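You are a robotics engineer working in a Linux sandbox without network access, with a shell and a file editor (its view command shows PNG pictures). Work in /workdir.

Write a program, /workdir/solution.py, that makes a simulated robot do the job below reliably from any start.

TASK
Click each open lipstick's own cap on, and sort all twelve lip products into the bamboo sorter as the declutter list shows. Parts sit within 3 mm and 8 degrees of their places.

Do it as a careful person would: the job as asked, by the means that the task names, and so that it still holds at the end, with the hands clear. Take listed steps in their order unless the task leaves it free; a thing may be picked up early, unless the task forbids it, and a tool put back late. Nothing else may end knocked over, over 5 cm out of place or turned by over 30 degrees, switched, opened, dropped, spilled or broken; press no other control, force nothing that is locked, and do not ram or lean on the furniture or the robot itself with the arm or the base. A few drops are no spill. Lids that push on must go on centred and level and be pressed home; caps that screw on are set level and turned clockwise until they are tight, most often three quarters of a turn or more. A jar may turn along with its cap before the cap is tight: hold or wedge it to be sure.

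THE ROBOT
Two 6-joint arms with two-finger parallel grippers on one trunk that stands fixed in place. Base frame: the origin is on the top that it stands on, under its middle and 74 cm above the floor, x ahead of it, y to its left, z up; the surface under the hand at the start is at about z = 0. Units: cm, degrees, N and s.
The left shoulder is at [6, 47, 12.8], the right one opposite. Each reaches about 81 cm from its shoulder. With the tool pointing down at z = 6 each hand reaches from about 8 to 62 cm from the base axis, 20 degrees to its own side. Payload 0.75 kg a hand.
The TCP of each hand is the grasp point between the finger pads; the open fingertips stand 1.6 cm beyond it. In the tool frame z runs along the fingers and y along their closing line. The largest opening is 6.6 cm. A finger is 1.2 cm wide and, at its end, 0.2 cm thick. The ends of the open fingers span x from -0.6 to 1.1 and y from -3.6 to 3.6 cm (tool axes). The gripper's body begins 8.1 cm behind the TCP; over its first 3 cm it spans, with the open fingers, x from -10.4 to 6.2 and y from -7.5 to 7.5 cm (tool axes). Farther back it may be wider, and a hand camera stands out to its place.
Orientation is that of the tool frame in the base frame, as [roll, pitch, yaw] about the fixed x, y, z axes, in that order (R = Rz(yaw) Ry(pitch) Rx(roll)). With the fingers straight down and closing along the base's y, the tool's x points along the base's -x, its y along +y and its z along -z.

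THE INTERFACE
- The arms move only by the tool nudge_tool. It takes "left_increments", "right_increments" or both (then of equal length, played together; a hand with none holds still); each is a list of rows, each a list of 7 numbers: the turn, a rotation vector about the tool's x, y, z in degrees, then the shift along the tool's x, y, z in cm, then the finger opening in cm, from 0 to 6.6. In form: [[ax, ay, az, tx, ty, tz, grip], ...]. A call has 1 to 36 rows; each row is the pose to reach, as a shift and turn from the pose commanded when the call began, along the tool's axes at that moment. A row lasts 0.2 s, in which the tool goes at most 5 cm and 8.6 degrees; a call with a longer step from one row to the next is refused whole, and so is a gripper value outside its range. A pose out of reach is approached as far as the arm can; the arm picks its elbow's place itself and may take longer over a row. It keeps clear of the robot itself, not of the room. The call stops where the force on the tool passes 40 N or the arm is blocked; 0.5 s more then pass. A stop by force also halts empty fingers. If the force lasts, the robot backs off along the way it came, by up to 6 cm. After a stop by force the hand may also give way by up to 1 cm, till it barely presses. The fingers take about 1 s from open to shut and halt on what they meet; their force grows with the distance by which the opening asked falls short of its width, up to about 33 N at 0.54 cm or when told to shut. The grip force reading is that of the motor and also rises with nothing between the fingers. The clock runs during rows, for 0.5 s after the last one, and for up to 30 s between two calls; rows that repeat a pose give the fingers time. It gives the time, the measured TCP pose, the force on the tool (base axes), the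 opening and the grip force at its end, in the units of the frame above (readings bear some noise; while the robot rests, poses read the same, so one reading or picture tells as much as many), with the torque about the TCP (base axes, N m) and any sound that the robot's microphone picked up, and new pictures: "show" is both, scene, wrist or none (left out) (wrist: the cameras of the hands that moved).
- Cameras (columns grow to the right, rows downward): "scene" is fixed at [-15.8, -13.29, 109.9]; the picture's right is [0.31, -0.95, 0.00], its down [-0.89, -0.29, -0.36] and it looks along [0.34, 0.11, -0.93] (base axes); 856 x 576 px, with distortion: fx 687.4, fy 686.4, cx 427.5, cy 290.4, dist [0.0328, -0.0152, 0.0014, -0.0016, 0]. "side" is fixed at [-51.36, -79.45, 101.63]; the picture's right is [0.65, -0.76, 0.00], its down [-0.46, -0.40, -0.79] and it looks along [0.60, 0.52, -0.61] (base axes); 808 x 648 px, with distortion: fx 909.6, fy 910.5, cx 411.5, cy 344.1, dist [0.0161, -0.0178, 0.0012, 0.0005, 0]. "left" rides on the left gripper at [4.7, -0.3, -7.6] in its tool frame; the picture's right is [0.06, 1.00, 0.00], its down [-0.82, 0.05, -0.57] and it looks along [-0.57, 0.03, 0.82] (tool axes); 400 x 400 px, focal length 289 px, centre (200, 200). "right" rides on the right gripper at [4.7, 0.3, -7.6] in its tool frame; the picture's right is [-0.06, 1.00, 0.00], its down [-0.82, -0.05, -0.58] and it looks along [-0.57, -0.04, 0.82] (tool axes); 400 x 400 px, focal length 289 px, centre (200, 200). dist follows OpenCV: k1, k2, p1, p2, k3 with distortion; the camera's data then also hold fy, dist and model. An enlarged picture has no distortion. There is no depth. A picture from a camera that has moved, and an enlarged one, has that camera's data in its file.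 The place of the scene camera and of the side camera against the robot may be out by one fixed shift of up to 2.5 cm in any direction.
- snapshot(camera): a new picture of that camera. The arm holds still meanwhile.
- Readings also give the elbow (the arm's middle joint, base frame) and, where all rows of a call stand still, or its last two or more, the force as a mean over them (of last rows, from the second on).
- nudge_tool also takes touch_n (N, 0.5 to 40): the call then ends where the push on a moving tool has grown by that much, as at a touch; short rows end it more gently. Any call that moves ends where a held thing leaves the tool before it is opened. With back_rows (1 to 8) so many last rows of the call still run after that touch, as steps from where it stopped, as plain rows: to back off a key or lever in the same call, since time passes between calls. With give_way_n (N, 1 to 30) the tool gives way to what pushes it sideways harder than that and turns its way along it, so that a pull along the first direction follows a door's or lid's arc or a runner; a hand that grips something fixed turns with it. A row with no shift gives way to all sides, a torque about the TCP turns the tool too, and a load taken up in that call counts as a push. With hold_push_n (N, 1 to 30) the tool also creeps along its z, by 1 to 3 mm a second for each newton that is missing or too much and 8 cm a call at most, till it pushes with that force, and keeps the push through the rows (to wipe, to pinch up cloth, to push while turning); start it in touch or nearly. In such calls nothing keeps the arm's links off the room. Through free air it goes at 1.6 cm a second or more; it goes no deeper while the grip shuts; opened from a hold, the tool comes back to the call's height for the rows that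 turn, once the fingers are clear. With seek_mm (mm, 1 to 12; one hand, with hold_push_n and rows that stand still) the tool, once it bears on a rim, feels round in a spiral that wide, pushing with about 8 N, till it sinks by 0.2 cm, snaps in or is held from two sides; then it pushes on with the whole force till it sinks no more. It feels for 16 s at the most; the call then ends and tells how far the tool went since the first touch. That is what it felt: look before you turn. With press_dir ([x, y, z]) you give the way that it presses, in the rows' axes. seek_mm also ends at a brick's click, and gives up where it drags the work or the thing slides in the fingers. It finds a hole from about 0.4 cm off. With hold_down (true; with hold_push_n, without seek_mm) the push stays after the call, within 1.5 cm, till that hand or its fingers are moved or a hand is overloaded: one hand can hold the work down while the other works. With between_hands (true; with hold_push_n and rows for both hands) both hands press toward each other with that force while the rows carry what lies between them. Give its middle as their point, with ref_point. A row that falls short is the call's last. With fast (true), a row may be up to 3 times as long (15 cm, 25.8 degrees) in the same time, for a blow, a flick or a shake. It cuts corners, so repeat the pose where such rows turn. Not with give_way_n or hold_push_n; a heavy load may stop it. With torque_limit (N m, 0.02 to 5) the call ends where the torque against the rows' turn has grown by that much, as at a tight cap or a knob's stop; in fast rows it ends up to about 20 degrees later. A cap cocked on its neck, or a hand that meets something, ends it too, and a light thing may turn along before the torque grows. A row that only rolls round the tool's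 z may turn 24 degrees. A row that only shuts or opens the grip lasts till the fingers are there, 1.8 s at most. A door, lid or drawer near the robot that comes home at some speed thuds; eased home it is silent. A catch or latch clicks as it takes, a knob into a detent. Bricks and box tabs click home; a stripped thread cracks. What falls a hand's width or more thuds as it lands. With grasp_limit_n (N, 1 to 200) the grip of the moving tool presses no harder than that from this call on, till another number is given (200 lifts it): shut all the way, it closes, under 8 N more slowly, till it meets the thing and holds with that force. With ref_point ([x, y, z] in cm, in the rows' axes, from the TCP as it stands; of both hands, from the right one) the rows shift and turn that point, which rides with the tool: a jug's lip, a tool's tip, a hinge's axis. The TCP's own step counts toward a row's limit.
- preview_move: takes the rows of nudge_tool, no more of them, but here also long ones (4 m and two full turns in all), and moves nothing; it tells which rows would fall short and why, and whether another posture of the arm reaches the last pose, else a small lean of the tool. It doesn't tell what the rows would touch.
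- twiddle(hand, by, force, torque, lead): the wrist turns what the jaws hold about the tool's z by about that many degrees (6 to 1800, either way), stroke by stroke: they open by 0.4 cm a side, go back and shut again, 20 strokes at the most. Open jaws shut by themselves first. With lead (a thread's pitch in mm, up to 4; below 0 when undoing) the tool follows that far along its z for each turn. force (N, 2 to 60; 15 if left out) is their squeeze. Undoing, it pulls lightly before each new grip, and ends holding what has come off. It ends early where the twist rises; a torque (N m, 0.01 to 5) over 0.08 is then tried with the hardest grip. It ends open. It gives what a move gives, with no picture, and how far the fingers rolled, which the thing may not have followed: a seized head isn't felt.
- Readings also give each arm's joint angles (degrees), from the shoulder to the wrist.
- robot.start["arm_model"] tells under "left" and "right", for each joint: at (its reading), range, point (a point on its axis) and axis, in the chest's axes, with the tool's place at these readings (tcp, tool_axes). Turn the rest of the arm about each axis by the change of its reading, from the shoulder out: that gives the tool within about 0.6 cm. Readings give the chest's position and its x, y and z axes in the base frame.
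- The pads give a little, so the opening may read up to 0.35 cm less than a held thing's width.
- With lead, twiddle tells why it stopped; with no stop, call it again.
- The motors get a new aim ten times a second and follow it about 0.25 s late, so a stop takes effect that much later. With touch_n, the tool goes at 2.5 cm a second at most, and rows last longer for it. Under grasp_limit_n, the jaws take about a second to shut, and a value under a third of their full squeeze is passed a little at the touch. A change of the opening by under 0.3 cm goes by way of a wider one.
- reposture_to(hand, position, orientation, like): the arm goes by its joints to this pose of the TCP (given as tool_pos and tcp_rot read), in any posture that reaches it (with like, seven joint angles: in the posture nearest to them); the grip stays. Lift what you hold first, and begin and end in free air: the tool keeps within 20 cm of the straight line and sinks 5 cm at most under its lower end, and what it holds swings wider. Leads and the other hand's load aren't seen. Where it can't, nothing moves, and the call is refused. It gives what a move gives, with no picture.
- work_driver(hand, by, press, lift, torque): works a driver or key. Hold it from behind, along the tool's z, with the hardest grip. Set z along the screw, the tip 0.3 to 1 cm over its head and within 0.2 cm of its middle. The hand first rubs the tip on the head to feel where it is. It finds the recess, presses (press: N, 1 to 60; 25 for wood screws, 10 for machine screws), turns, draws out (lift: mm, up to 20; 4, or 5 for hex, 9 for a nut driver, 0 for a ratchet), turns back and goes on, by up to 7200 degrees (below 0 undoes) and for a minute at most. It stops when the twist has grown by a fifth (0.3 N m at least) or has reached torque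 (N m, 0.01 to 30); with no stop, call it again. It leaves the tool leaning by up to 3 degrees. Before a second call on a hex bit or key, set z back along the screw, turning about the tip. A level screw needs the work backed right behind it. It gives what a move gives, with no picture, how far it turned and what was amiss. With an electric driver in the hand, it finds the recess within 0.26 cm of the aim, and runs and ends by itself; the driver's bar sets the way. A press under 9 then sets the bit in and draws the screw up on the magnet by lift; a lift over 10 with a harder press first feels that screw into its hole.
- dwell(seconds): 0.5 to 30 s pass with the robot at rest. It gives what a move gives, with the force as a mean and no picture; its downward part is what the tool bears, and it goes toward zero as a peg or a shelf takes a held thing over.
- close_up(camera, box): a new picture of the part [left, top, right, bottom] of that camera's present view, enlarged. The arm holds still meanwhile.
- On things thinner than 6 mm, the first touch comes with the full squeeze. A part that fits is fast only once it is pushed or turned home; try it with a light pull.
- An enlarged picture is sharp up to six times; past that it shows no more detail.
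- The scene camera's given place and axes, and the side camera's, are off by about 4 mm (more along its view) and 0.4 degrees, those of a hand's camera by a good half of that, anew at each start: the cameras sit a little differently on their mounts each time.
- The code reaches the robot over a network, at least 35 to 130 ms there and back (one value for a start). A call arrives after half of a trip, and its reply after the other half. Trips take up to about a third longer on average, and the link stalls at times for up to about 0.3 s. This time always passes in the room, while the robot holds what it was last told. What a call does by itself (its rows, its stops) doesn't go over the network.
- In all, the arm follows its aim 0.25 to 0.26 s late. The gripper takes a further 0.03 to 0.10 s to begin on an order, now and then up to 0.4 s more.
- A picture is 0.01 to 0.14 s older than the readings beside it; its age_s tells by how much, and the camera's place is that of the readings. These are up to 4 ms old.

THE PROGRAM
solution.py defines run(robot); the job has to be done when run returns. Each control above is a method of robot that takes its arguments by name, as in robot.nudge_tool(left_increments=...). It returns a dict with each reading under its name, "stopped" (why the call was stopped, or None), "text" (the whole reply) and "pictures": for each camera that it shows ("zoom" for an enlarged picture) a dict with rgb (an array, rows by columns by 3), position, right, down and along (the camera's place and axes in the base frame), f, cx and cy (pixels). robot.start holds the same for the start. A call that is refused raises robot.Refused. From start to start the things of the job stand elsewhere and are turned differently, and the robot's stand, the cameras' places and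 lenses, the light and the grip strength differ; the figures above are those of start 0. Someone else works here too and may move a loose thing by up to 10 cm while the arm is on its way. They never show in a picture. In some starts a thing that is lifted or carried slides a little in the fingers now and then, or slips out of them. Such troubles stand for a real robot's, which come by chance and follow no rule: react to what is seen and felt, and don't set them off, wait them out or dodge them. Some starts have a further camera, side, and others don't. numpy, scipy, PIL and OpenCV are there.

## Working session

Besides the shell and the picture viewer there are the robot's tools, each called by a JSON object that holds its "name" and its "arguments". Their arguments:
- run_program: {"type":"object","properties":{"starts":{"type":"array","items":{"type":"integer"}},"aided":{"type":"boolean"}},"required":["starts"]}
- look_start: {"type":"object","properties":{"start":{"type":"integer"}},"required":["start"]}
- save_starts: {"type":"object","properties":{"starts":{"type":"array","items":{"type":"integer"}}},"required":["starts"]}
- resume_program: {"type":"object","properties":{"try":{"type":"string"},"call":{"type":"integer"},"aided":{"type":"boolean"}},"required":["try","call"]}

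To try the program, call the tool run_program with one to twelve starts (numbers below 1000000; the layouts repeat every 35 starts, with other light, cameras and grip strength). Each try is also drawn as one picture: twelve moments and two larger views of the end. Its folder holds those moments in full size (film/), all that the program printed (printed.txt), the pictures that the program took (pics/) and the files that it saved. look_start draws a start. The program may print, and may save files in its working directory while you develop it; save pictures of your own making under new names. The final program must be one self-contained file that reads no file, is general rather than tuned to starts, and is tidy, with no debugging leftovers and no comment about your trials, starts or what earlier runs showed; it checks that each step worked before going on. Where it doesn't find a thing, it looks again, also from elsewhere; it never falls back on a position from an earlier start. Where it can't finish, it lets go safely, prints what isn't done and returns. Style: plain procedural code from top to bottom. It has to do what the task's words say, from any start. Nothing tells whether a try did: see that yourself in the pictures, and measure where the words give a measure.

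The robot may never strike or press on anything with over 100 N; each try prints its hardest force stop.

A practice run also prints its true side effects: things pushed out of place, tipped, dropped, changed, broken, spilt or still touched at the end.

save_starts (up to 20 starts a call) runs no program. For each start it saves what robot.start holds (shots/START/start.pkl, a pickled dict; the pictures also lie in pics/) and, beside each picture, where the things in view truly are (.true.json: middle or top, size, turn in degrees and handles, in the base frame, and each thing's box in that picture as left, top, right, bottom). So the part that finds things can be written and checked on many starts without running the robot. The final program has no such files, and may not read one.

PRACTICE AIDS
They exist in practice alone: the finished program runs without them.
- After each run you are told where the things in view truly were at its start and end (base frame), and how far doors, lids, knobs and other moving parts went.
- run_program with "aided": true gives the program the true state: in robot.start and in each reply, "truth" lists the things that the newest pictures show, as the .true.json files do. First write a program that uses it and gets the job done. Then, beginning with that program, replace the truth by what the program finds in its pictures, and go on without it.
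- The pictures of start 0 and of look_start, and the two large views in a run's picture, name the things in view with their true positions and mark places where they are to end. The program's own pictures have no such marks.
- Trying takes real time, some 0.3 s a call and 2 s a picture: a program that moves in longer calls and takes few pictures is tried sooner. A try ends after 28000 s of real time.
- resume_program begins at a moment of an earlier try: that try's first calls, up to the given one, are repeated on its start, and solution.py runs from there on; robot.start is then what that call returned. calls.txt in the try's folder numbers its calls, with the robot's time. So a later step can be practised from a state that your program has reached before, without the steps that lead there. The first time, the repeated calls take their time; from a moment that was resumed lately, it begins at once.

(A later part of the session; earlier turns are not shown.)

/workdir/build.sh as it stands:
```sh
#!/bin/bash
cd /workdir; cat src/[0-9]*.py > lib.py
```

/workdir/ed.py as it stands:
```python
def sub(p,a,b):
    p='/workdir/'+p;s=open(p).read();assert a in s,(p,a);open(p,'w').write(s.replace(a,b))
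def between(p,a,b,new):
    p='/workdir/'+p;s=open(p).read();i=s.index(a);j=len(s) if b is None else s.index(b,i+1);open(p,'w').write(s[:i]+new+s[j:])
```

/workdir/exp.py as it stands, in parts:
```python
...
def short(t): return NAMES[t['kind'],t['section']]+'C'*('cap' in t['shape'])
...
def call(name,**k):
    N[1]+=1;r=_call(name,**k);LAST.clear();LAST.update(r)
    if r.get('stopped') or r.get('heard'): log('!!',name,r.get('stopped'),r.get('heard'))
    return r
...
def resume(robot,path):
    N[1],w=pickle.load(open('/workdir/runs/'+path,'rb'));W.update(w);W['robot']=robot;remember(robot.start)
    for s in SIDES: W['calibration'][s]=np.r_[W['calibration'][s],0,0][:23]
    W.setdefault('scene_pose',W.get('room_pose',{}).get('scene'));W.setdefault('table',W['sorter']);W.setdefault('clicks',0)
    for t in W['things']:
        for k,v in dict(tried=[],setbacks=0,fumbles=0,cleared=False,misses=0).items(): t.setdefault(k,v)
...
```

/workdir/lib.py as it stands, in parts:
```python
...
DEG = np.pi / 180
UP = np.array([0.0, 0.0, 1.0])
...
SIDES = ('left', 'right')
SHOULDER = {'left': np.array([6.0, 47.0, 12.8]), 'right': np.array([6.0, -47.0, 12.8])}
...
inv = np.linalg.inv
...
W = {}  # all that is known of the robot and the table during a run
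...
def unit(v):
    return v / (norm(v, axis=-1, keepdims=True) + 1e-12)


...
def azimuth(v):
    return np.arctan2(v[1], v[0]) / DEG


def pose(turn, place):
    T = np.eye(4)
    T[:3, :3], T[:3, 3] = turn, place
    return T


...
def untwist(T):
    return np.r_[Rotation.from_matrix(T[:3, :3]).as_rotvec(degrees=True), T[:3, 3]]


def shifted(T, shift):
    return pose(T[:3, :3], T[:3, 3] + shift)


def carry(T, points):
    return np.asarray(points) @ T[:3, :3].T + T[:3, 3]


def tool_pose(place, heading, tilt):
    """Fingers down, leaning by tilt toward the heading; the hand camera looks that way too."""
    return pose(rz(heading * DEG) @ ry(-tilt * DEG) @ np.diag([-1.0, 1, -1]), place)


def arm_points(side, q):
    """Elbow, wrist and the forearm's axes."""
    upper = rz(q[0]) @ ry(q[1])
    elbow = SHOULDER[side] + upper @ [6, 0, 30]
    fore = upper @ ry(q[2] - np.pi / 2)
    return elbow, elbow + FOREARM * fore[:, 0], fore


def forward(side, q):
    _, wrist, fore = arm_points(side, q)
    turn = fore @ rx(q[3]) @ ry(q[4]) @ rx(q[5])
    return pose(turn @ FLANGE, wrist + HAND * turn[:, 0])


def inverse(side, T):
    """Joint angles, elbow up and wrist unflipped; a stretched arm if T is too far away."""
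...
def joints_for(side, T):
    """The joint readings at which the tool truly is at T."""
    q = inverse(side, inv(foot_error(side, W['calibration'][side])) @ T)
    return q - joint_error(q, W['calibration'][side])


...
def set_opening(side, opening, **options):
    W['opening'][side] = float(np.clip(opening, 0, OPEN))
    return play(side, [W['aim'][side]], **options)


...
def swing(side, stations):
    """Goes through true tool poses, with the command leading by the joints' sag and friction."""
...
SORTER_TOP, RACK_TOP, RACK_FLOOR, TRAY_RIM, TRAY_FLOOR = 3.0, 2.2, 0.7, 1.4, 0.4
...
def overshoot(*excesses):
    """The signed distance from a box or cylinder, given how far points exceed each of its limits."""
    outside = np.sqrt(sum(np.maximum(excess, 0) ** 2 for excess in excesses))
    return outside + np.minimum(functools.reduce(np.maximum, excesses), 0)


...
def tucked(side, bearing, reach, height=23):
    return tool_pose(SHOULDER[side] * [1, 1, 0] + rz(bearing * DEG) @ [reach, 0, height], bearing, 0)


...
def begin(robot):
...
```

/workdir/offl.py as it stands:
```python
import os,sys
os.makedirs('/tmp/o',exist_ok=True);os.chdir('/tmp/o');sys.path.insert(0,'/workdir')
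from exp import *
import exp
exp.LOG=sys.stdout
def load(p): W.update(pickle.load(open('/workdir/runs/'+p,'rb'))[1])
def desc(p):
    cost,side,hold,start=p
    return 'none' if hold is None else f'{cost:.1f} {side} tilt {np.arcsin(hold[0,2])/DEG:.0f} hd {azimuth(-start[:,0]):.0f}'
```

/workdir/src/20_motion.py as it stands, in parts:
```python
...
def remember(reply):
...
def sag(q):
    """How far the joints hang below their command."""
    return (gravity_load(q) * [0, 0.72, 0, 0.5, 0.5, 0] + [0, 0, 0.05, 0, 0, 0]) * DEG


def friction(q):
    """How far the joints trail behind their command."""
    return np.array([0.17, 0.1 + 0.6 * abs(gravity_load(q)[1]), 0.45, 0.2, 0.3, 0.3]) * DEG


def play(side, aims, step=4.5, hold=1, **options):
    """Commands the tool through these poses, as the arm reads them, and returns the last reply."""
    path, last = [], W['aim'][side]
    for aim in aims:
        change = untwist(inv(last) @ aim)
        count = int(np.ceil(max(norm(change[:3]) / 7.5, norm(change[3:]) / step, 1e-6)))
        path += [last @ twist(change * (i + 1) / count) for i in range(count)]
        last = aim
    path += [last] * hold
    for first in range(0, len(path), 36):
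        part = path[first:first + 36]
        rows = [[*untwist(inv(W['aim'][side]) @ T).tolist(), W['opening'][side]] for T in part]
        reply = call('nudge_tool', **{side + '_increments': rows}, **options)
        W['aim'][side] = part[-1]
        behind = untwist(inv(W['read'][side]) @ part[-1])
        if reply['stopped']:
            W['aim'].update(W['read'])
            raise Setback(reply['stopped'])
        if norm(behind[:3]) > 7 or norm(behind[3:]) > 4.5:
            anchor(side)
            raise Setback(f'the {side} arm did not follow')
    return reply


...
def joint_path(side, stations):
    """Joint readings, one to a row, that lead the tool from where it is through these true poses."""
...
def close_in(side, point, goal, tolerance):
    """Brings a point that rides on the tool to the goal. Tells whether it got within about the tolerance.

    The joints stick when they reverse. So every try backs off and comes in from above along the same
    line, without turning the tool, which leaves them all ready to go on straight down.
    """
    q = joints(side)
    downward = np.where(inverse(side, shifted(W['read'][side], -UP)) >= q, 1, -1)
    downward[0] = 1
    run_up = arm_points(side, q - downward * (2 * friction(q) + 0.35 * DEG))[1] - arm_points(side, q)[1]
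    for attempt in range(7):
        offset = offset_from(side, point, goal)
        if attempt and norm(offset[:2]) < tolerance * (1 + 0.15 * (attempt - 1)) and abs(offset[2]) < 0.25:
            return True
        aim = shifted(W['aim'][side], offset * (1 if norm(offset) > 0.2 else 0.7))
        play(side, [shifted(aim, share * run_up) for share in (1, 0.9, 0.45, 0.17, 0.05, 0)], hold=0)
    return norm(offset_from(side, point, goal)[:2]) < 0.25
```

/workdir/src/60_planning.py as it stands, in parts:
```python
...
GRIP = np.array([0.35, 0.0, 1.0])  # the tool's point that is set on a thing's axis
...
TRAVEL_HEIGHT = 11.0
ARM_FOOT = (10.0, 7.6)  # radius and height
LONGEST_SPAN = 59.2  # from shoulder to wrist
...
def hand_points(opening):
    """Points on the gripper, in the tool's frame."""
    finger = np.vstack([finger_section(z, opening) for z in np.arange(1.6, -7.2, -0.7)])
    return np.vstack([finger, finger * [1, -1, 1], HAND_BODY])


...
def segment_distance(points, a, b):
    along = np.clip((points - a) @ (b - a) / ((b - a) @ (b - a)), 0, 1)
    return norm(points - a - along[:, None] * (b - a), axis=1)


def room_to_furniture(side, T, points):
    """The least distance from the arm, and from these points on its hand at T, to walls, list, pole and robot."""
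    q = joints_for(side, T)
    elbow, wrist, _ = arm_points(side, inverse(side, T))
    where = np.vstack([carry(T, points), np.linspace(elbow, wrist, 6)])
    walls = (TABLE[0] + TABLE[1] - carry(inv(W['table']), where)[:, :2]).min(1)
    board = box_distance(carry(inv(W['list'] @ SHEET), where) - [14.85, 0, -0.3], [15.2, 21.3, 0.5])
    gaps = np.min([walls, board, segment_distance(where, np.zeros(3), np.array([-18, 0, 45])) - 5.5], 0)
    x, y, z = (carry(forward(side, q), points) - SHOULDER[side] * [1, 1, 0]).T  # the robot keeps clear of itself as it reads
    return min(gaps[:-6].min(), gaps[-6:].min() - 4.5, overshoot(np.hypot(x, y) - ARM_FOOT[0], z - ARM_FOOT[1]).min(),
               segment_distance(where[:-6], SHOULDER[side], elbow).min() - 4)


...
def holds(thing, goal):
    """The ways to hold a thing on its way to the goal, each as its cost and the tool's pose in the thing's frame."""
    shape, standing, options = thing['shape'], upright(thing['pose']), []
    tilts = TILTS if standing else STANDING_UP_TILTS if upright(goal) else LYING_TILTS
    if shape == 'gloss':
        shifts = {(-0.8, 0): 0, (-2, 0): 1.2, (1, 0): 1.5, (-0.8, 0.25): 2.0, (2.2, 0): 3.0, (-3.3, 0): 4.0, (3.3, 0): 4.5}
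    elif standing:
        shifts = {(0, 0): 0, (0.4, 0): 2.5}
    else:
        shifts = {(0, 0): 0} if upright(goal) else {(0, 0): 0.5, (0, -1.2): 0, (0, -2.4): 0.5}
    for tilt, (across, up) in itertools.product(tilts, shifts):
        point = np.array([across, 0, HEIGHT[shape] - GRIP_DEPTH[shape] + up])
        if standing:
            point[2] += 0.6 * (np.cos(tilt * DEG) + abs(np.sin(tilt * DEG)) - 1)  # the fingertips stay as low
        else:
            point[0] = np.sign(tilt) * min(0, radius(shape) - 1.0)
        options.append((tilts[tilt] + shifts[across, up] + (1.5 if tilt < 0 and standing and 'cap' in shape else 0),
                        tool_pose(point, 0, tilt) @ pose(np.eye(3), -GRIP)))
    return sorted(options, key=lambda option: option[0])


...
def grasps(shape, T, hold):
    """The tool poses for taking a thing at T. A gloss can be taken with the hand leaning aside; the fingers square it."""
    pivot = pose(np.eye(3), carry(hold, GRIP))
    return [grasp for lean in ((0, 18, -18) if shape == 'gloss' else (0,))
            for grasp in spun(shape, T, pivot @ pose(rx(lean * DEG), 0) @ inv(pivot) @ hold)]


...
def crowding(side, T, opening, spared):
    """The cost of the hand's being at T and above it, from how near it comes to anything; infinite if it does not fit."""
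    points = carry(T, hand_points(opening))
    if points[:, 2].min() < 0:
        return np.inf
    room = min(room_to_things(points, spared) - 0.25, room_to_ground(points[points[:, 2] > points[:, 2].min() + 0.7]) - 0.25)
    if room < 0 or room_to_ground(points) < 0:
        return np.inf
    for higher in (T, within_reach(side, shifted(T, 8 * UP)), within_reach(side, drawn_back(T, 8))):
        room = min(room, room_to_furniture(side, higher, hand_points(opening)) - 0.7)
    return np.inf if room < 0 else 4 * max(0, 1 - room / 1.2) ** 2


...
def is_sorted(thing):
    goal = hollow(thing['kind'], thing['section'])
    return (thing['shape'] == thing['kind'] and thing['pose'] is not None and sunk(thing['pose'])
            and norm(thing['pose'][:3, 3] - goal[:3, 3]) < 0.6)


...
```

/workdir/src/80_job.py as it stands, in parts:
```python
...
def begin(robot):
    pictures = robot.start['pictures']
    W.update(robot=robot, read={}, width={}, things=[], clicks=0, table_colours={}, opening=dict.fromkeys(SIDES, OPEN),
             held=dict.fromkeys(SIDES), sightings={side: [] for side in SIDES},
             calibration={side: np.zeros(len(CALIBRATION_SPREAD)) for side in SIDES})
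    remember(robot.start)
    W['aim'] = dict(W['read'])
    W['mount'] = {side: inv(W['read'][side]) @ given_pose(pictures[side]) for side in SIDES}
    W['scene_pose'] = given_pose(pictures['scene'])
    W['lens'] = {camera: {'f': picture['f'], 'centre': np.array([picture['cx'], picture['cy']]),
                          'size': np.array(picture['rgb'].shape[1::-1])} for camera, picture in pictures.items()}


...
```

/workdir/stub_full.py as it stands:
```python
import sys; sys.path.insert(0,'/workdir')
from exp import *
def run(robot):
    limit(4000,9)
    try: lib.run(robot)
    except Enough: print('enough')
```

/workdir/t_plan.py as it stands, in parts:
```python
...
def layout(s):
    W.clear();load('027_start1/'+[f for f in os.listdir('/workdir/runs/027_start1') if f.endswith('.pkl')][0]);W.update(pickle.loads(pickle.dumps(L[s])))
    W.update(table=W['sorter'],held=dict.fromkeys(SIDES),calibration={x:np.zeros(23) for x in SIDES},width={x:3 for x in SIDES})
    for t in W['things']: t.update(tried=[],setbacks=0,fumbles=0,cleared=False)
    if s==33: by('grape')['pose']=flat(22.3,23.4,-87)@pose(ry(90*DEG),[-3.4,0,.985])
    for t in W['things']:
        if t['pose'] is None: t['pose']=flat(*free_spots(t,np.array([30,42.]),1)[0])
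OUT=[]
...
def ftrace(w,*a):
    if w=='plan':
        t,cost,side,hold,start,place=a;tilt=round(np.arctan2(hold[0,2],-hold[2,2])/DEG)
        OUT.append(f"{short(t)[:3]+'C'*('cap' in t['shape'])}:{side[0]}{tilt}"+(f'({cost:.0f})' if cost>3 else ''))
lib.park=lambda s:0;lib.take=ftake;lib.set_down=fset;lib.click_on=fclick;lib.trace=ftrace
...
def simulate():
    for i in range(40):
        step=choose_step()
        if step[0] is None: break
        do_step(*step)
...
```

```bash
cd /workdir; python3 - <<'EOF'
from ed import *
p='src/60_planning.py'
sub(p,"ARM_FOOT = (10.0, 7.6)  # radius and height","ARM_FOOT = (11.2, 8.5)  # radius and height, within which the robot lets no hand come")
sub(p,"""    pivot = pose(np.eye(3), carry(hold, GRIP))
    return [grasp for lean in ((0, 18, -18) if shape == 'gloss' else (0,))""","""    pivot = pose(np.eye(3), carry(hold, GRIP + [0, 0, 0.6]))
    return [grasp for lean in ((0, 18, -18, 27, -27) if shape == 'gloss' else (0,))""")
sub(p,"""        options.append((tilts[tilt] + shifts[across, up] + (1.5 if tilt < 0 and standing and 'cap' in shape else 0),
                        tool_pose(point, 0, tilt) @ pose(np.eye(3), -GRIP)))""","""        end_on = tilt < 0 and standing and 'cap' in shape  # the camera can hardly tell how such a cap leans
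        options.append((tilts[tilt] + shifts[across, up] + end_on * (7 if goal[2, 3] > TRAY_RIM else 1),
                        tool_pose(point, 0, tilt) @ pose(np.eye(3), -GRIP)))""")
sub('t_plan.py',"""+(f'({cost:.0f})' if cost>3 else ''))""","""+(f'({cost:.0f})' if cost>3 else '')+(f'lean{np.arcsin(start[2,1])/DEG:.0f}@{hold[0,3]:.1f}' if abs(start[2,1])>.1 else ''))""")
EOF
./build.sh; export OMP_NUM_THREADS=1 OPENBLAS_NUM_THREADS=1; (python3 t_plan.py 10 $(seq 0 2 8) $(seq 12 2 34) > /tmp/p0.txt 2>&1 &  python3 t_plan.py $(seq 1 2 33) > /tmp/p1.txt 2>&1; wait); cat /tmp/p0.txt /tmp/p1.txt | sort -n
```

```text
Still running in the background as job /tmp/bash_jobs.1000/0b326a3d088b (pid 2833).
```

```bash
sleep 200; cat /tmp/p0.txt /tmp/p1.txt | sort -n
```

```text
0 29s 19 graC:l30(4) tan:l30(4) gra:l30(4) LEFT []
1 4s 21 tan:l30 LEFT []
2 3s 20 gra:l37(5) tan:l30 LEFT []
3 4s 20 gra:r37(5) tan:l30 LEFT []
4 2s 21 tan:l30 LEFT []
5 3s 21 tan:l30 LEFT []
6 3s 19 aqu:r22(3) lem:r30(4) tan:l37(5) LEFT []
7 36s 20 graC:l-78 graC:r62 rub:r30(4) lem:r30(5) blu:r-12 tan:l37(5) LEFT []
8 37s 21 graC:l-24(10) amb:r22(4) tan:l30 gra:l-24(4) LEFT []
9 6s 20 lem:r-12 tan:l30 LEFT []
10 230s 19 magC:l37(6) mag:l37(5) tan:l30(4) aqu:r30(15)lean18@-3.5 LEFT []
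11 71s 23 mag:l90 mag:l62 gra:l-90 gra:r62 rub:r-12(3) lem:r-12 tan:l30 LEFT []
12 91s 18 tan:l30(4) lem:r-24(12) LEFT []
13 5s 19 sanC:l30(6) tan:l30(4) LEFT []
14 3s 19 aqu:r30(6) tan:l30 LEFT []
15 8s 19 graC:l22(3) blu:r-12 gra:l-12 tan:l30(4) LEFT []
16 123s 21 tan:l30 rub:r30(8) LEFT []
17 6s 19 aqu:r30(6) tan:l30 LEFT []
18 3s 20 aqu:r30(6) mag:l-12 tan:l30 LEFT []
19 4s 20 gra:r30(3) tan:l30 LEFT []
20 11s 19 graC:l22(7) aqu:r12(4) tan:l30(4) LEFT []
21 331s 23 graC:l-12(4) aqu:r30(4) LEFT ['toffee', 'toffeeC']
22 3s 21 lim:r-12 tan:l30 LEFT []
23 4s 19 lem:r30(4) tan:l37(5) LEFT []
24 98s 21 graC:l30(4) mag:l-90 mag:l62(4) lem:r30(4) tan:l37(5) LEFT []
25 3s 21 tan:l30 LEFT []
26 60s 20 aqu:r-12(5) LEFT []
27 3s 18 gra:l30 LEFT []
28 3s 19 aqu:r30(5) gra:l37(5) tan:l30 LEFT []
29 2s 20 tan:l30 LEFT []
30 4s 20 lem:r30(4) tan:l37(5) LEFT []
31 5s 19 lem:r30(4) tan:l37(5) LEFT []
32 3s 18 aqu:r30(6) gra:l37(5) tan:l30 LEFT []
33 6s 19 gra:l68(4) aqu:r22(4) lem:r30(5) tan:l37(5) LEFT []
34 48s 23 tanC:l-90 tanC:l62(4) tan:l37(5) LEFT []
```

```bash
cd /workdir; export OMP_NUM_THREADS=1 OPENBLAS_NUM_THREADS=1; cat > /tmp/a.py <<'EOF'
import sys;sys.path.insert(0,'/workdir')
from t_plan import *
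for s in range(35):
    layout(s)
    for t in W['things']:
        for side in SIDES:
            d=norm(t['pose'][:2,3]-SHOULDER[side][:2])
            if d<16.5: print(s,short(t),side,f'{d:.1f}',t['pose'][:3,3],f"az {azimuth(t['pose'][:3,3]-SHOULDER[side]):.0f}")
EOF
python3 /tmp/a.py; grep "== plan" runs/029_start56/log.txt | cut -c1-130 | head -12
```

```text
0 magentaC left 16.1 [20.93 40.96 -0.  ] az -22
4 wineC left 15.2 [21.1 45.   0. ] az -8
5 grape left 14.3 [19.6 42.5  0. ] az -18
7 blueberry right 14.9 [ 20.7 -49.2   0. ] az -9
8 grape left 13.6 [12.2 34.9  0. ] az -63
8 amber right 14.5 [ 14.2 -35.    0. ] az 56
9 lemon right 13.6 [ 18.3 -41.3   0. ] az 25
10 aqua right 13.0 [ 19.  -47.4   0. ] az -2
10 magenta left 15.4 [11.  32.4  0. ] az -71
11 toffeeC left 15.8 [21.5 44.   0. ] az -11
11 lemon right 14.3 [ 10.7 -33.5   0. ] az 71
11 sandC left 16.0 [20.  39.3  0. ] az -29
11 ruby right 15.9 [ 21.9 -46.9   0. ] az 0
12 lemon right 12.4 [ 10.9 -35.6   0. ] az 67
13 sandC left 14.4 [16.4 37.1  0. ] az -44
15 sandC left 16.4 [17.7 35.5  0. ] az -45
15 blueberry right 15.7 [ 17.9 -36.8   0. ] az 41
16 ruby right 13.2 [ 13.2 -35.9   0. ] az 57
18 magenta left 14.9 [20.8 45.5  0. ] az -6
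20 grapeC left 14.4 [19.65 42.36 -0.  ] az -19
21 toffee left 12.1 [18.1 47.7  0. ] az 3
21 grapeC left 13.2 [16.46 38.88 -0.  ] az -38
26 aqua right 13.6 [  5.1 -33.4   0. ] az 94
[58|356] == plan wineC 0.02 left tilt 0.00 heading -48.00 [39.42 25.94  4.3 ] -> [34.46 33.3   5.28]
[88|424] == plan toffeeC 2.74 left tilt 0.00 heading -168.00 [40.17  6.44  3.9 ] -> [17.97 47.79  3.6 ]
[119|508] == plan sandC 0.02 left tilt 0.00 heading 0.00 [40.31 33.24  4.3 ] -> [34.08 42.5   5.28]
[151|579] == plan magentaC 1.35 left tilt 12.00 heading -12.00 [44.88 40.71  4.06] -> [41.91  0.34  3.6 ]
[188|668] == plan tangerineC 1.09 left tilt 12.00 heading -156.00 [14.61 31.51  4.46] -> [29.09 37.65  5.28]
[217|741] == plan grapeC 2.58 left tilt -12.00 heading -36.00 [16.86 38.73  3.92] -> [12.81  8.42  3.6 ]
[261|886] == plan aqua 4.14 right tilt 30.00 heading 90.54 [ 42.37 -13.37   2.76] -> [25.54 16.18  2.35]
[325|1063] == plan ruby 0.99 left tilt 0.00 heading -14.10 [ 9.86 -8.11  2.5 ] -> [25.58  3.38  2.35]
[353|1141] == plan amber 0.34 right tilt 0.00 heading 10.84 [13.63  2.19  2.5 ] -> [25.61 -9.42  2.35]
[384|1230] == plan lemon 3.77 left tilt 30.00 heading -84.00 [ 16.64 -20.24   3.21] -> [30.04 16.19  2.1 ]
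[411|1321] == plan lemon 0.25 left -> [15.5 -0.5  0. ]
[422|1364] == plan lemon 0.03 left tilt 0.00 heading -72.00 [15.56 -1.29  2.95] -> [30.04 16.17  2.1 ]
```

```bash
cd /workdir; python3 - <<'EOF'
from ed import *
p='src/60_planning.py'
sub(p,"ARM_FOOT = (11.2, 8.5)  # radius and height, within which the robot lets no hand come","ARM_FOOT = (10.0, 7.6)  # radius and height")
sub(p,"""    q = joints_for(side, T)
    elbow, wrist, _ = arm_points(side, inverse(side, T))
""","""    elbow, wrist, _ = arm_points(side, inverse(side, T))
""")
sub(p,"""    x, y, z = (carry(forward(side, q), points) - SHOULDER[side] * [1, 1, 0]).T  # the robot keeps clear of itself as it reads
    return min(gaps[:-6].min(), gaps[-6:].min() - 4.5, overshoot(np.hypot(x, y) - ARM_FOOT[0], z - ARM_FOOT[1]).min(),
               segment_distance(where[:-6], SHOULDER[side], elbow).min() - 4)
""","""    return min(gaps[:-6].min(), gaps[-6:].min() - 4.5, room_to_foot(side, T, points),
               segment_distance(where[:-6], SHOULDER[side], elbow).min() - 4)


def room_to_foot(side, T, points):
    \"\"\"The least distance from these points on the hand at T to the arm's foot, as the robot reads it.\"\"\"
    x, y, z = (carry(forward(side, joints_for(side, T)), points) - SHOULDER[side] * [1, 1, 0]).T
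    return overshoot(np.hypot(x, y) - ARM_FOOT[0], z - ARM_FOOT[1]).min()


def permitted(side, T, opening):
    \"\"\"Asks the robot, which keeps clear of itself, whether the hand may come down to T and a little farther.\"\"\"
    key = (side, opening, *T.round(2).ravel())
    if key not in W['permitted']:
        deeper = shifted(T, 0.15 * unit(SHOULDER[side] * [1, 1, 0] - T[:3, 3]) - 0.3 * UP)
        path = joint_path(side, [shifted(T, TRAVEL_HEIGHT * UP), deeper])
        path[-1] += friction(path[-1]) * downward(side, path[-1]) - sag(path[-1])
        rows = [[*untwist(inv(W['aim'][side]) @ forward(side, q)).tolist(), opening] for q in path[::-1 - len(path) // 7][::-1]]
        short = call('preview_move', **{side + '_increments': rows}).get(side + ' hand would fall short', '')
        W['permitted'][key] = str(len(rows)) not in short.split('(')[0]
    return W['permitted'][key]
""")
sub(p,"""    return np.inf if room < 0 else 4 * max(0, 1 - room / 1.2) ** 2
""","""    if room < 0 or room_to_foot(side, T, hand_points(opening)) < 2.5 and not permitted(side, T, opening):
        return np.inf
    return 4 * max(0, 1 - room / 1.2) ** 2
""")
p='src/20_motion.py'
sub(p,"""    downward = np.where(inverse(side, shifted(W['read'][side], -UP)) >= q, 1, -1)
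    downward[0] = 1
    run_up = arm_points(side, q - downward * (2""","""    run_up = arm_points(side, q - downward(side, q) * (2""")
sub(p,"""def play(side, aims""","""def downward(side, q):
    \"\"\"The way that each joint turns as the tool goes down; the waist, which does not turn, counts as going left.\"\"\"
    return np.r_[1, np.where(inverse(side, shifted(forward(side, q), -UP)) >= q, 1, -1)[1:]]


def play(side, aims""")
sub('src/80_job.py',"table_colours={}, opening","table_colours={}, permitted={}, opening")
sub('exp.py',"W.setdefault('clicks',0)","W.setdefault('clicks',0);W.setdefault('permitted',{})")
EOF
./build.sh; cat > solution.py <<'EOF'
import sys,os; sys.path.insert(0,'/workdir')
here=os.getcwd()
import t_plan
from t_plan import *
os.chdir(here)
def run(robot):
    for s in ((10,12,26,9,13) if robot.start['left_tool_pos'][0]<33.49 and robot.start['left_tool_pos'][0]>33.47 else (21,16,8,20,5)):
        layout(s);OUT.clear();t0=time.time();W.update(robot=robot,permitted={},read={},clicks=0);remember(robot.start);W['aim']=dict(W['read']);W['width']={x:3 for x in SIDES}
        simulate()
        print(s,f'{time.time()-t0:.0f}s',len(W['permitted']),sum(W['permitted'].values()),len(OUT),' '.join(o for o in OUT if o[-2:] not in('l0','r0') and o[-3:] not in ('l12','r12','l22','r22')),'LEFT',[short(t) for t in W['things'] if not is_sorted(t)],flush=True)
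EOF
```

```text
(no output)
```

{"name": "run_program", "arguments": {"starts": [0,45]}}

```text
start 0: the program ran to its end; ended at 101 s after 170 calls; force stops 0; side effects: none; picture: runs/033_start0/film.png
truly, at the start (base frame, cm): slim wine lipstick middle [35.6, 28.4, 4.8], turned -90.0 degrees; slim sand lipstick middle [35.6, 37.6, 4.8], turned -90.0 degrees; slim tangerine lipstick middle [30.4, 33.0, 4.8], turned -90.0 degrees; toffee lipstick middle [17.7, 10.8, 3.4], turned 48.0 degrees; magenta lipstick middle [13.7, 2.3, 3.4], turned -98.0 degrees; grape lipstick middle [52.8, 23.8, 3.4], turned -66.0 degrees; lemon balm pot middle [47.5, -47.5, 1.2], turned -102.0 degrees; blueberry balm pot middle [36.7, -41.9, 1.6], turned -96.0 degrees; lime balm pot middle [18.4, -27.7, 1.2], turned 84.0 degrees; square aqua gloss middle [32.2, -28.2, 1.3], turned 148.0 degrees; square ruby gloss middle [43.3, -34.8, 0.9], turned -92.0 degrees; square amber gloss middle [16.5, -18.1, 0.9], turned -110.0 degrees; slim wine lipstick cap middle [31.2, 41.8, 2.1], turned -115.0 degrees; slim sand lipstick cap middle [20.9, 25.2, 2.1], turned -24.0 degrees; slim tangerine lipstick cap middle [41.6, 9.5, 2.1], turned -146.0 degrees; toffee lipstick cap middle [14.8, 19.7, 1.9], turned -140.0 degrees
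truly, at the end (base frame, cm): slim wine lipstick middle [35.6, 28.4, 4.8], turned -90.0 degrees; slim sand lipstick middle [35.6, 37.6, 4.8], turned -90.0 degrees; slim tangerine lipstick middle [30.4, 33.0, 4.8], turned -90.0 degrees; toffee lipstick middle [17.7, 10.8, 3.4], turned 48.0 degrees; magenta lipstick middle [13.7, 2.3, 3.4], turned -98.0 degrees; grape lipstick middle [52.8, 23.8, 3.4], turned -66.0 degrees; lemon balm pot middle [47.5, -47.5, 1.2], turned -102.0 degrees; blueberry balm pot middle [36.7, -41.9, 1.6], turned -96.0 degrees; lime balm pot middle [18.4, -27.7, 1.2], turned 84.0 degrees; square aqua gloss middle [32.2, -28.2, 1.3], turned 148.0 degrees; square ruby gloss middle [43.3, -34.8, 0.9], turned -92.0 degrees; square amber gloss middle [16.5, -18.1, 0.9], turned -110.0 degrees; slim wine lipstick cap middle [31.2, 41.8, 2.1], turned -115.0 degrees; slim sand lipstick cap middle [20.9, 25.2, 2.1], turned -24.0 degrees; slim tangerine lipstick cap middle [41.6, 9.5, 2.1], turned -146.0 degrees; toffee lipstick cap middle [14.8, 19.7, 1.9], turned -140.0 degrees
10 280s 127 0 18 magC:l37(6) mag:l37(5) tan:l30(4) LEFT ['aqua']
12 38s 7 4 18 lem:r-24(6) tan:l30(4) LEFT []
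26 67s 15 8 20 aqu:r-12 LEFT []
9 32s 4 2 20 lem:r-12 tan:l30 LEFT []
13 17s 17 0 19 sanC:l37(5) tan:l30(4) LEFT []

start 45: the program ran to its end; ended at 99 s after 154 calls; force stops 0; side effects: none; picture: runs/033_start45/film.png
truly, at the start (base frame, cm): slim wine lipstick middle [35.1, 28.2, 4.8], turned -92.0 degrees; slim sand lipstick middle [35.4, 37.4, 4.8], turned -92.0 degrees; slim tangerine lipstick middle [30.0, 32.9, 4.8], turned -92.0 degrees; toffee lipstick middle [16.8, 12.4, 3.4], turned 95.0 degrees; magenta lipstick middle [11.0, 32.4, 3.4], turned -176.0 degrees; grape lipstick middle [41.2, 15.4, 3.4], turned -39.0 degrees; lemon balm pot middle [36.4, -31.3, 1.6], turned 18.0 degrees; blueberry balm pot middle [8.9, -19.2, 1.2], turned -71.0 degrees; lime balm pot middle [24.8, -37.0, 1.6], turned -179.0 degrees; square aqua gloss middle [19.0, -47.4, 0.9], turned -82.0 degrees; square ruby gloss middle [28.5, -47.9, 0.9], turned -174.0 degrees; square amber gloss middle [49.0, -43.6, 0.9], turned 31.0 degrees; slim wine lipstick cap middle [44.2, 29.6, 2.1], turned -90.0 degrees; slim sand lipstick cap middle [38.3, 25.0, 2.1], turned -46.0 degrees; slim tangerine lipstick cap middle [26.5, 40.7, 2.1], turned -78.0 degrees; toffee lipstick cap middle [46.5, 24.3, 1.9], turned -100.0 degrees
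truly, at the end (base frame, cm): slim wine lipstick middle [35.1, 28.2, 4.8], turned -92.0 degrees; slim sand lipstick middle [35.4, 37.4, 4.8], turned -92.0 degrees; slim tangerine lipstick middle [30.0, 32.9, 4.8], turned -92.0 degrees; toffee lipstick middle [16.8, 12.4, 3.4], turned 95.0 degrees; magenta lipstick middle [11.0, 32.4, 3.4], turned -176.0 degrees; grape lipstick middle [41.2, 15.4, 3.4], turned -39.0 degrees; lemon balm pot middle [36.4, -31.3, 1.6], turned 18.0 degrees; blueberry balm pot middle [8.9, -19.2, 1.2], turned -71.0 degrees; lime balm pot middle [24.8, -37.0, 1.6], turned -179.0 degrees; square aqua gloss middle [19.0, -47.4, 0.9], turned -82.0 degrees; square ruby gloss middle [28.5, -47.9, 0.9], turned -174.0 degrees; square amber gloss middle [49.0, -43.6, 0.9], turned 31.0 degrees; slim wine lipstick cap middle [44.2, 29.6, 2.1], turned -90.0 degrees; slim sand lipstick cap middle [38.3, 25.0, 2.1], turned -46.0 degrees; slim tangerine lipstick cap middle [26.5, 40.7, 2.1], turned -78.0 degrees; toffee lipstick cap middle [46.5, 24.3, 1.9], turned -100.0 degrees
21 26s 22 5 20 tofC:l0(4) graC:l-12 aqu:r30(4) tof:l-12 LEFT []
16 166s 52 0 21 tan:l30 rub:r30(8) LEFT []
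8 80s 66 5 21 graC:l30(4) amb:r22(4) tan:l30 gra:l30(3) LEFT []
20 24s 3 1 19 graC:l22(3) aqu:r12(4) tan:l30(4) LEFT []
5 14s 11 1 21 tan:l30 LEFT []
```

```bash
cd /workdir; cat > solution.py <<'EOF'
import sys; sys.path.insert(0,'/workdir')
from exp import *
def run(robot):
    begin(robot)
    side='right'
    swing(side,[tucked(side,-20,24,16)])
    def rows(Ts,o): return [[*untwist(inv(W['aim'][side])@T).tolist(),o] for T in Ts]
    Ts=[tool_pose([6+r,-47,3],80,0) for r in np.arange(22,10,-.5)]
    for real in (6.6,2.8,0.5):
        set_opening(side,real)
        for o in (6.6,2.8,0.5):
            t=robot.preview_move(right_increments=rows(Ts,o))['text'];print(real,o,t[:40],t[t.find('('):][:80])
EOF
```

```text
(no output)
```

{"name": "run_program", "arguments": {"starts": [0]}}

```text
start 0: the program ran to its end; ended at 6 s after 13 calls; force stops 0; side effects: none; picture: runs/034_start0/film.png
truly, at the start (base frame, cm): slim wine lipstick middle [35.6, 28.4, 4.8], turned -90.0 degrees; slim sand lipstick middle [35.6, 37.6, 4.8], turned -90.0 degrees; slim tangerine lipstick middle [30.4, 33.0, 4.8], turned -90.0 degrees; toffee lipstick middle [17.7, 10.8, 3.4], turned 48.0 degrees; magenta lipstick middle [13.7, 2.3, 3.4], turned -98.0 degrees; grape lipstick middle [52.8, 23.8, 3.4], turned -66.0 degrees; lemon balm pot middle [47.5, -47.5, 1.2], turned -102.0 degrees; blueberry balm pot middle [36.7, -41.9, 1.6], turned -96.0 degrees; lime balm pot middle [18.4, -27.7, 1.2], turned 84.0 degrees; square aqua gloss middle [32.2, -28.2, 1.3], turned 148.0 degrees; square ruby gloss middle [43.3, -34.8, 0.9], turned -92.0 degrees; square amber gloss middle [16.5, -18.1, 0.9], turned -110.0 degrees; slim wine lipstick cap middle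 [31.2, 41.8, 2.1], turned -115.0 degrees; slim sand lipstick cap middle [20.9, 25.2, 2.1], turned -24.0 degrees; slim tangerine lipstick cap middle [41.6, 9.5, 2.1], turned -146.0 degrees; toffee lipstick cap middle [14.8, 19.7, 1.9], turned -140.0 degrees
truly, at the end (base frame, cm): slim wine lipstick middle [35.6, 28.4, 4.8], turned -90.0 degrees; slim sand lipstick middle [35.6, 37.6, 4.8], turned -90.0 degrees; slim tangerine lipstick middle [30.4, 33.0, 4.8], turned -90.0 degrees; toffee lipstick middle [17.7, 10.8, 3.4], turned 48.0 degrees; magenta lipstick middle [13.7, 2.3, 3.4], turned -98.0 degrees; grape lipstick middle [52.8, 23.8, 3.4], turned -66.0 degrees; lemon balm pot middle [47.5, -47.5, 1.2], turned -102.0 degrees; blueberry balm pot middle [36.7, -41.9, 1.6], turned -96.0 degrees; lime balm pot middle [18.4, -27.7, 1.2], turned 84.0 degrees; square aqua gloss middle [32.2, -28.2, 1.3], turned 148.0 degrees; square ruby gloss middle [43.3, -34.8, 0.9], turned -92.0 degrees; square amber gloss middle [16.5, -18.1, 0.9], turned -110.0 degrees; slim wine lipstick cap middle [31.2, 41.8, 2.1], turned -115.0 degrees; slim sand lipstick cap middle [20.9, 25.2, 2.1], turned -24.0 degrees; slim tangerine lipstick cap middle [41.6, 9.5, 2.1], turned -146.0 degrees; toffee lipstick cap middle [14.8, 19.7, 1.9], turned -140.0 degrees
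6.6 6.6 right hand would fall short: row 12, 13, (row 12: the arm would meet the robot's body; short by 0.7 cm and 0.0 degrees; n
6.6 2.8 right hand would fall short: row 12, 13, (row 12: the arm would meet the robot's body; short by 0.7 cm and 0.0 degrees; n
6.6 0.5 right hand would fall short: row 12, 13, (row 12: the arm would meet the robot's body; short by 0.7 cm and 0.0 degrees; n
2.8 6.6 right hand would fall short: row 16, 17, (row 16: the arm would meet the robot's body; short by 0.9 cm and 0.0 degrees; n
2.8 2.8 right hand would fall short: row 16, 17, (row 16: the arm would meet the robot's body; short by 0.9 cm and 0.0 degrees; n
2.8 0.5 right hand would fall short: row 16, 17, (row 16: the arm would meet the robot's body; short by 0.9 cm and 0.0 degrees; n
0.5 6.6 right hand would fall short: row 18, 19, (row 18: the arm would meet the robot's body; short by 0.8 cm and 0.0 degrees; n
0.5 2.8 right hand would fall short: row 18, 19, (row 18: the arm would meet the robot's body; short by 0.8 cm and 0.0 degrees; n
0.5 0.5 right hand would fall short: row 18, 19, (row 18: the arm would meet the robot's body; short by 0.8 cm and 0.0 degrees; n
```

```bash
cd /workdir; python3 - <<'EOF'
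from ed import *
p='src/60_planning.py'
sub(p,"""    if key not in W['permitted']:
        deeper""","""    if key not in W['permitted']:
        if not W['held'][side] and not 0 <= W['opening'][side] - opening < 0.4:
            set_opening(side, opening)  # the preview goes by the present opening
        deeper""")
EOF
./build.sh; cat > solution.py <<'EOF'
import sys,os; sys.path.insert(0,'/workdir')
here=os.getcwd()
import t_plan
from t_plan import *
os.chdir(here)
def run(robot):
    aim=None
    for s in ((10,12,13) if robot.start['left_tool_pos'][0]<33.49 and robot.start['left_tool_pos'][0]>33.47 else (21,16,8)):
        keep={k:W[k] for k in ('aim','read','opening')} if aim else None
        layout(s);OUT.clear();t0=time.time();W.update(robot=robot,permitted={},read={},clicks=0);remember(robot.start);W['aim']=dict(W['read']);W['width']={x:3 for x in SIDES};W['opening']={x:6.6 for x in SIDES}
        if keep: W.update(keep)
        aim=1
        simulate()
        print(s,f'{time.time()-t0:.0f}s',len(W['permitted']),sum(W['permitted'].values()),len(OUT),' '.join(o for o in OUT if o[-2:] not in('l0','r0') and o[-3:] not in ('l12','r12','l22','r22')),'LEFT',[short(t) for t in W['things'] if not is_sorted(t)],flush=True)
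EOF
```

```text
(no output)
```

{"name": "run_program", "arguments": {"starts": [0,45]}}

```text
start 0: the program ran to its end; ended at 92 s after 50 calls; force stops 0; side effects: none; picture: runs/035_start0/film.png
truly, at the start (base frame, cm): slim wine lipstick middle [35.6, 28.4, 4.8], turned -90.0 degrees; slim sand lipstick middle [35.6, 37.6, 4.8], turned -90.0 degrees; slim tangerine lipstick middle [30.4, 33.0, 4.8], turned -90.0 degrees; toffee lipstick middle [17.7, 10.8, 3.4], turned 48.0 degrees; magenta lipstick middle [13.7, 2.3, 3.4], turned -98.0 degrees; grape lipstick middle [52.8, 23.8, 3.4], turned -66.0 degrees; lemon balm pot middle [47.5, -47.5, 1.2], turned -102.0 degrees; blueberry balm pot middle [36.7, -41.9, 1.6], turned -96.0 degrees; lime balm pot middle [18.4, -27.7, 1.2], turned 84.0 degrees; square aqua gloss middle [32.2, -28.2, 1.3], turned 148.0 degrees; square ruby gloss middle [43.3, -34.8, 0.9], turned -92.0 degrees; square amber gloss middle [16.5, -18.1, 0.9], turned -110.0 degrees; slim wine lipstick cap middle [31.2, 41.8, 2.1], turned -115.0 degrees; slim sand lipstick cap middle [20.9, 25.2, 2.1], turned -24.0 degrees; slim tangerine lipstick cap middle [41.6, 9.5, 2.1], turned -146.0 degrees; toffee lipstick cap middle [14.8, 19.7, 1.9], turned -140.0 degrees
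truly, at the end (base frame, cm): slim wine lipstick middle [35.6, 28.4, 4.8], turned -90.0 degrees; slim sand lipstick middle [35.6, 37.6, 4.8], turned -90.0 degrees; slim tangerine lipstick middle [30.4, 33.0, 4.8], turned -90.0 degrees; toffee lipstick middle [17.7, 10.8, 3.4], turned 48.0 degrees; magenta lipstick middle [13.7, 2.3, 3.4], turned -98.0 degrees; grape lipstick middle [52.8, 23.8, 3.4], turned -66.0 degrees; lemon balm pot middle [47.5, -47.5, 1.2], turned -102.0 degrees; blueberry balm pot middle [36.7, -41.9, 1.6], turned -96.0 degrees; lime balm pot middle [18.4, -27.7, 1.2], turned 84.0 degrees; square aqua gloss middle [32.2, -28.2, 1.3], turned 148.0 degrees; square ruby gloss middle [43.3, -34.8, 0.9], turned -92.0 degrees; square amber gloss middle [16.5, -18.1, 0.9], turned -110.0 degrees; slim wine lipstick cap middle [31.2, 41.8, 2.1], turned -115.0 degrees; slim sand lipstick cap middle [20.9, 25.2, 2.1], turned -24.0 degrees; slim tangerine lipstick cap middle [41.6, 9.5, 2.1], turned -146.0 degrees; toffee lipstick cap middle [14.8, 19.7, 1.9], turned -140.0 degrees
10 219s 24 8 19 magC:l37(6) mag:l37(5) tan:l30(4) aqu:r22(10)lean18@-2.1 LEFT []
12 47s 7 4 18 lem:r-24(6) tan:l30(4) LEFT []
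13 22s 16 2 19 sanC:l37(5) tan:l30(4) LEFT []

start 45: the program ran to its end; ended at 91 s after 104 calls; force stops 0; side effects: none; picture: runs/035_start45/film.png
truly, at the start (base frame, cm): slim wine lipstick middle [35.1, 28.2, 4.8], turned -92.0 degrees; slim sand lipstick middle [35.4, 37.4, 4.8], turned -92.0 degrees; slim tangerine lipstick middle [30.0, 32.9, 4.8], turned -92.0 degrees; toffee lipstick middle [16.8, 12.4, 3.4], turned 95.0 degrees; magenta lipstick middle [11.0, 32.4, 3.4], turned -176.0 degrees; grape lipstick middle [41.2, 15.4, 3.4], turned -39.0 degrees; lemon balm pot middle [36.4, -31.3, 1.6], turned 18.0 degrees; blueberry balm pot middle [8.9, -19.2, 1.2], turned -71.0 degrees; lime balm pot middle [24.8, -37.0, 1.6], turned -179.0 degrees; square aqua gloss middle [19.0, -47.4, 0.9], turned -82.0 degrees; square ruby gloss middle [28.5, -47.9, 0.9], turned -174.0 degrees; square amber gloss middle [49.0, -43.6, 0.9], turned 31.0 degrees; slim wine lipstick cap middle [44.2, 29.6, 2.1], turned -90.0 degrees; slim sand lipstick cap middle [38.3, 25.0, 2.1], turned -46.0 degrees; slim tangerine lipstick cap middle [26.5, 40.7, 2.1], turned -78.0 degrees; toffee lipstick cap middle [46.5, 24.3, 1.9], turned -100.0 degrees
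truly, at the end (base frame, cm): slim wine lipstick middle [35.1, 28.2, 4.8], turned -92.0 degrees; slim sand lipstick middle [35.4, 37.4, 4.8], turned -92.0 degrees; slim tangerine lipstick middle [30.0, 32.9, 4.8], turned -92.0 degrees; toffee lipstick middle [16.8, 12.4, 3.4], turned 95.0 degrees; magenta lipstick middle [11.0, 32.4, 3.4], turned -176.0 degrees; grape lipstick middle [41.2, 15.4, 3.4], turned -39.0 degrees; lemon balm pot middle [36.4, -31.3, 1.6], turned 18.0 degrees; blueberry balm pot middle [8.9, -19.2, 1.2], turned -71.0 degrees; lime balm pot middle [24.8, -37.0, 1.6], turned -179.0 degrees; square aqua gloss middle [19.0, -47.4, 0.9], turned -82.0 degrees; square ruby gloss middle [28.5, -47.9, 0.9], turned -174.0 degrees; square amber gloss middle [49.0, -43.6, 0.9], turned 31.0 degrees; slim wine lipstick cap middle [44.2, 29.6, 2.1], turned -90.0 degrees; slim sand lipstick cap middle [38.3, 25.0, 2.1], turned -46.0 degrees; slim tangerine lipstick cap middle [26.5, 40.7, 2.1], turned -78.0 degrees; toffee lipstick cap middle [46.5, 24.3, 1.9], turned -100.0 degrees
21 32s 22 6 20 tofC:l0(4) graC:l-12 aqu:r30(4) tof:l-12 LEFT []
16 170s 25 6 21 tan:l30 rub:r-12(7) LEFT []
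8 70s 54 16 20 graC:l30(4) amb:r-12(3) gra:l37(6) tan:l30 LEFT []
```

```bash
cd /workdir; cp stub_full.py solution.py
```

```text
(no output)
```

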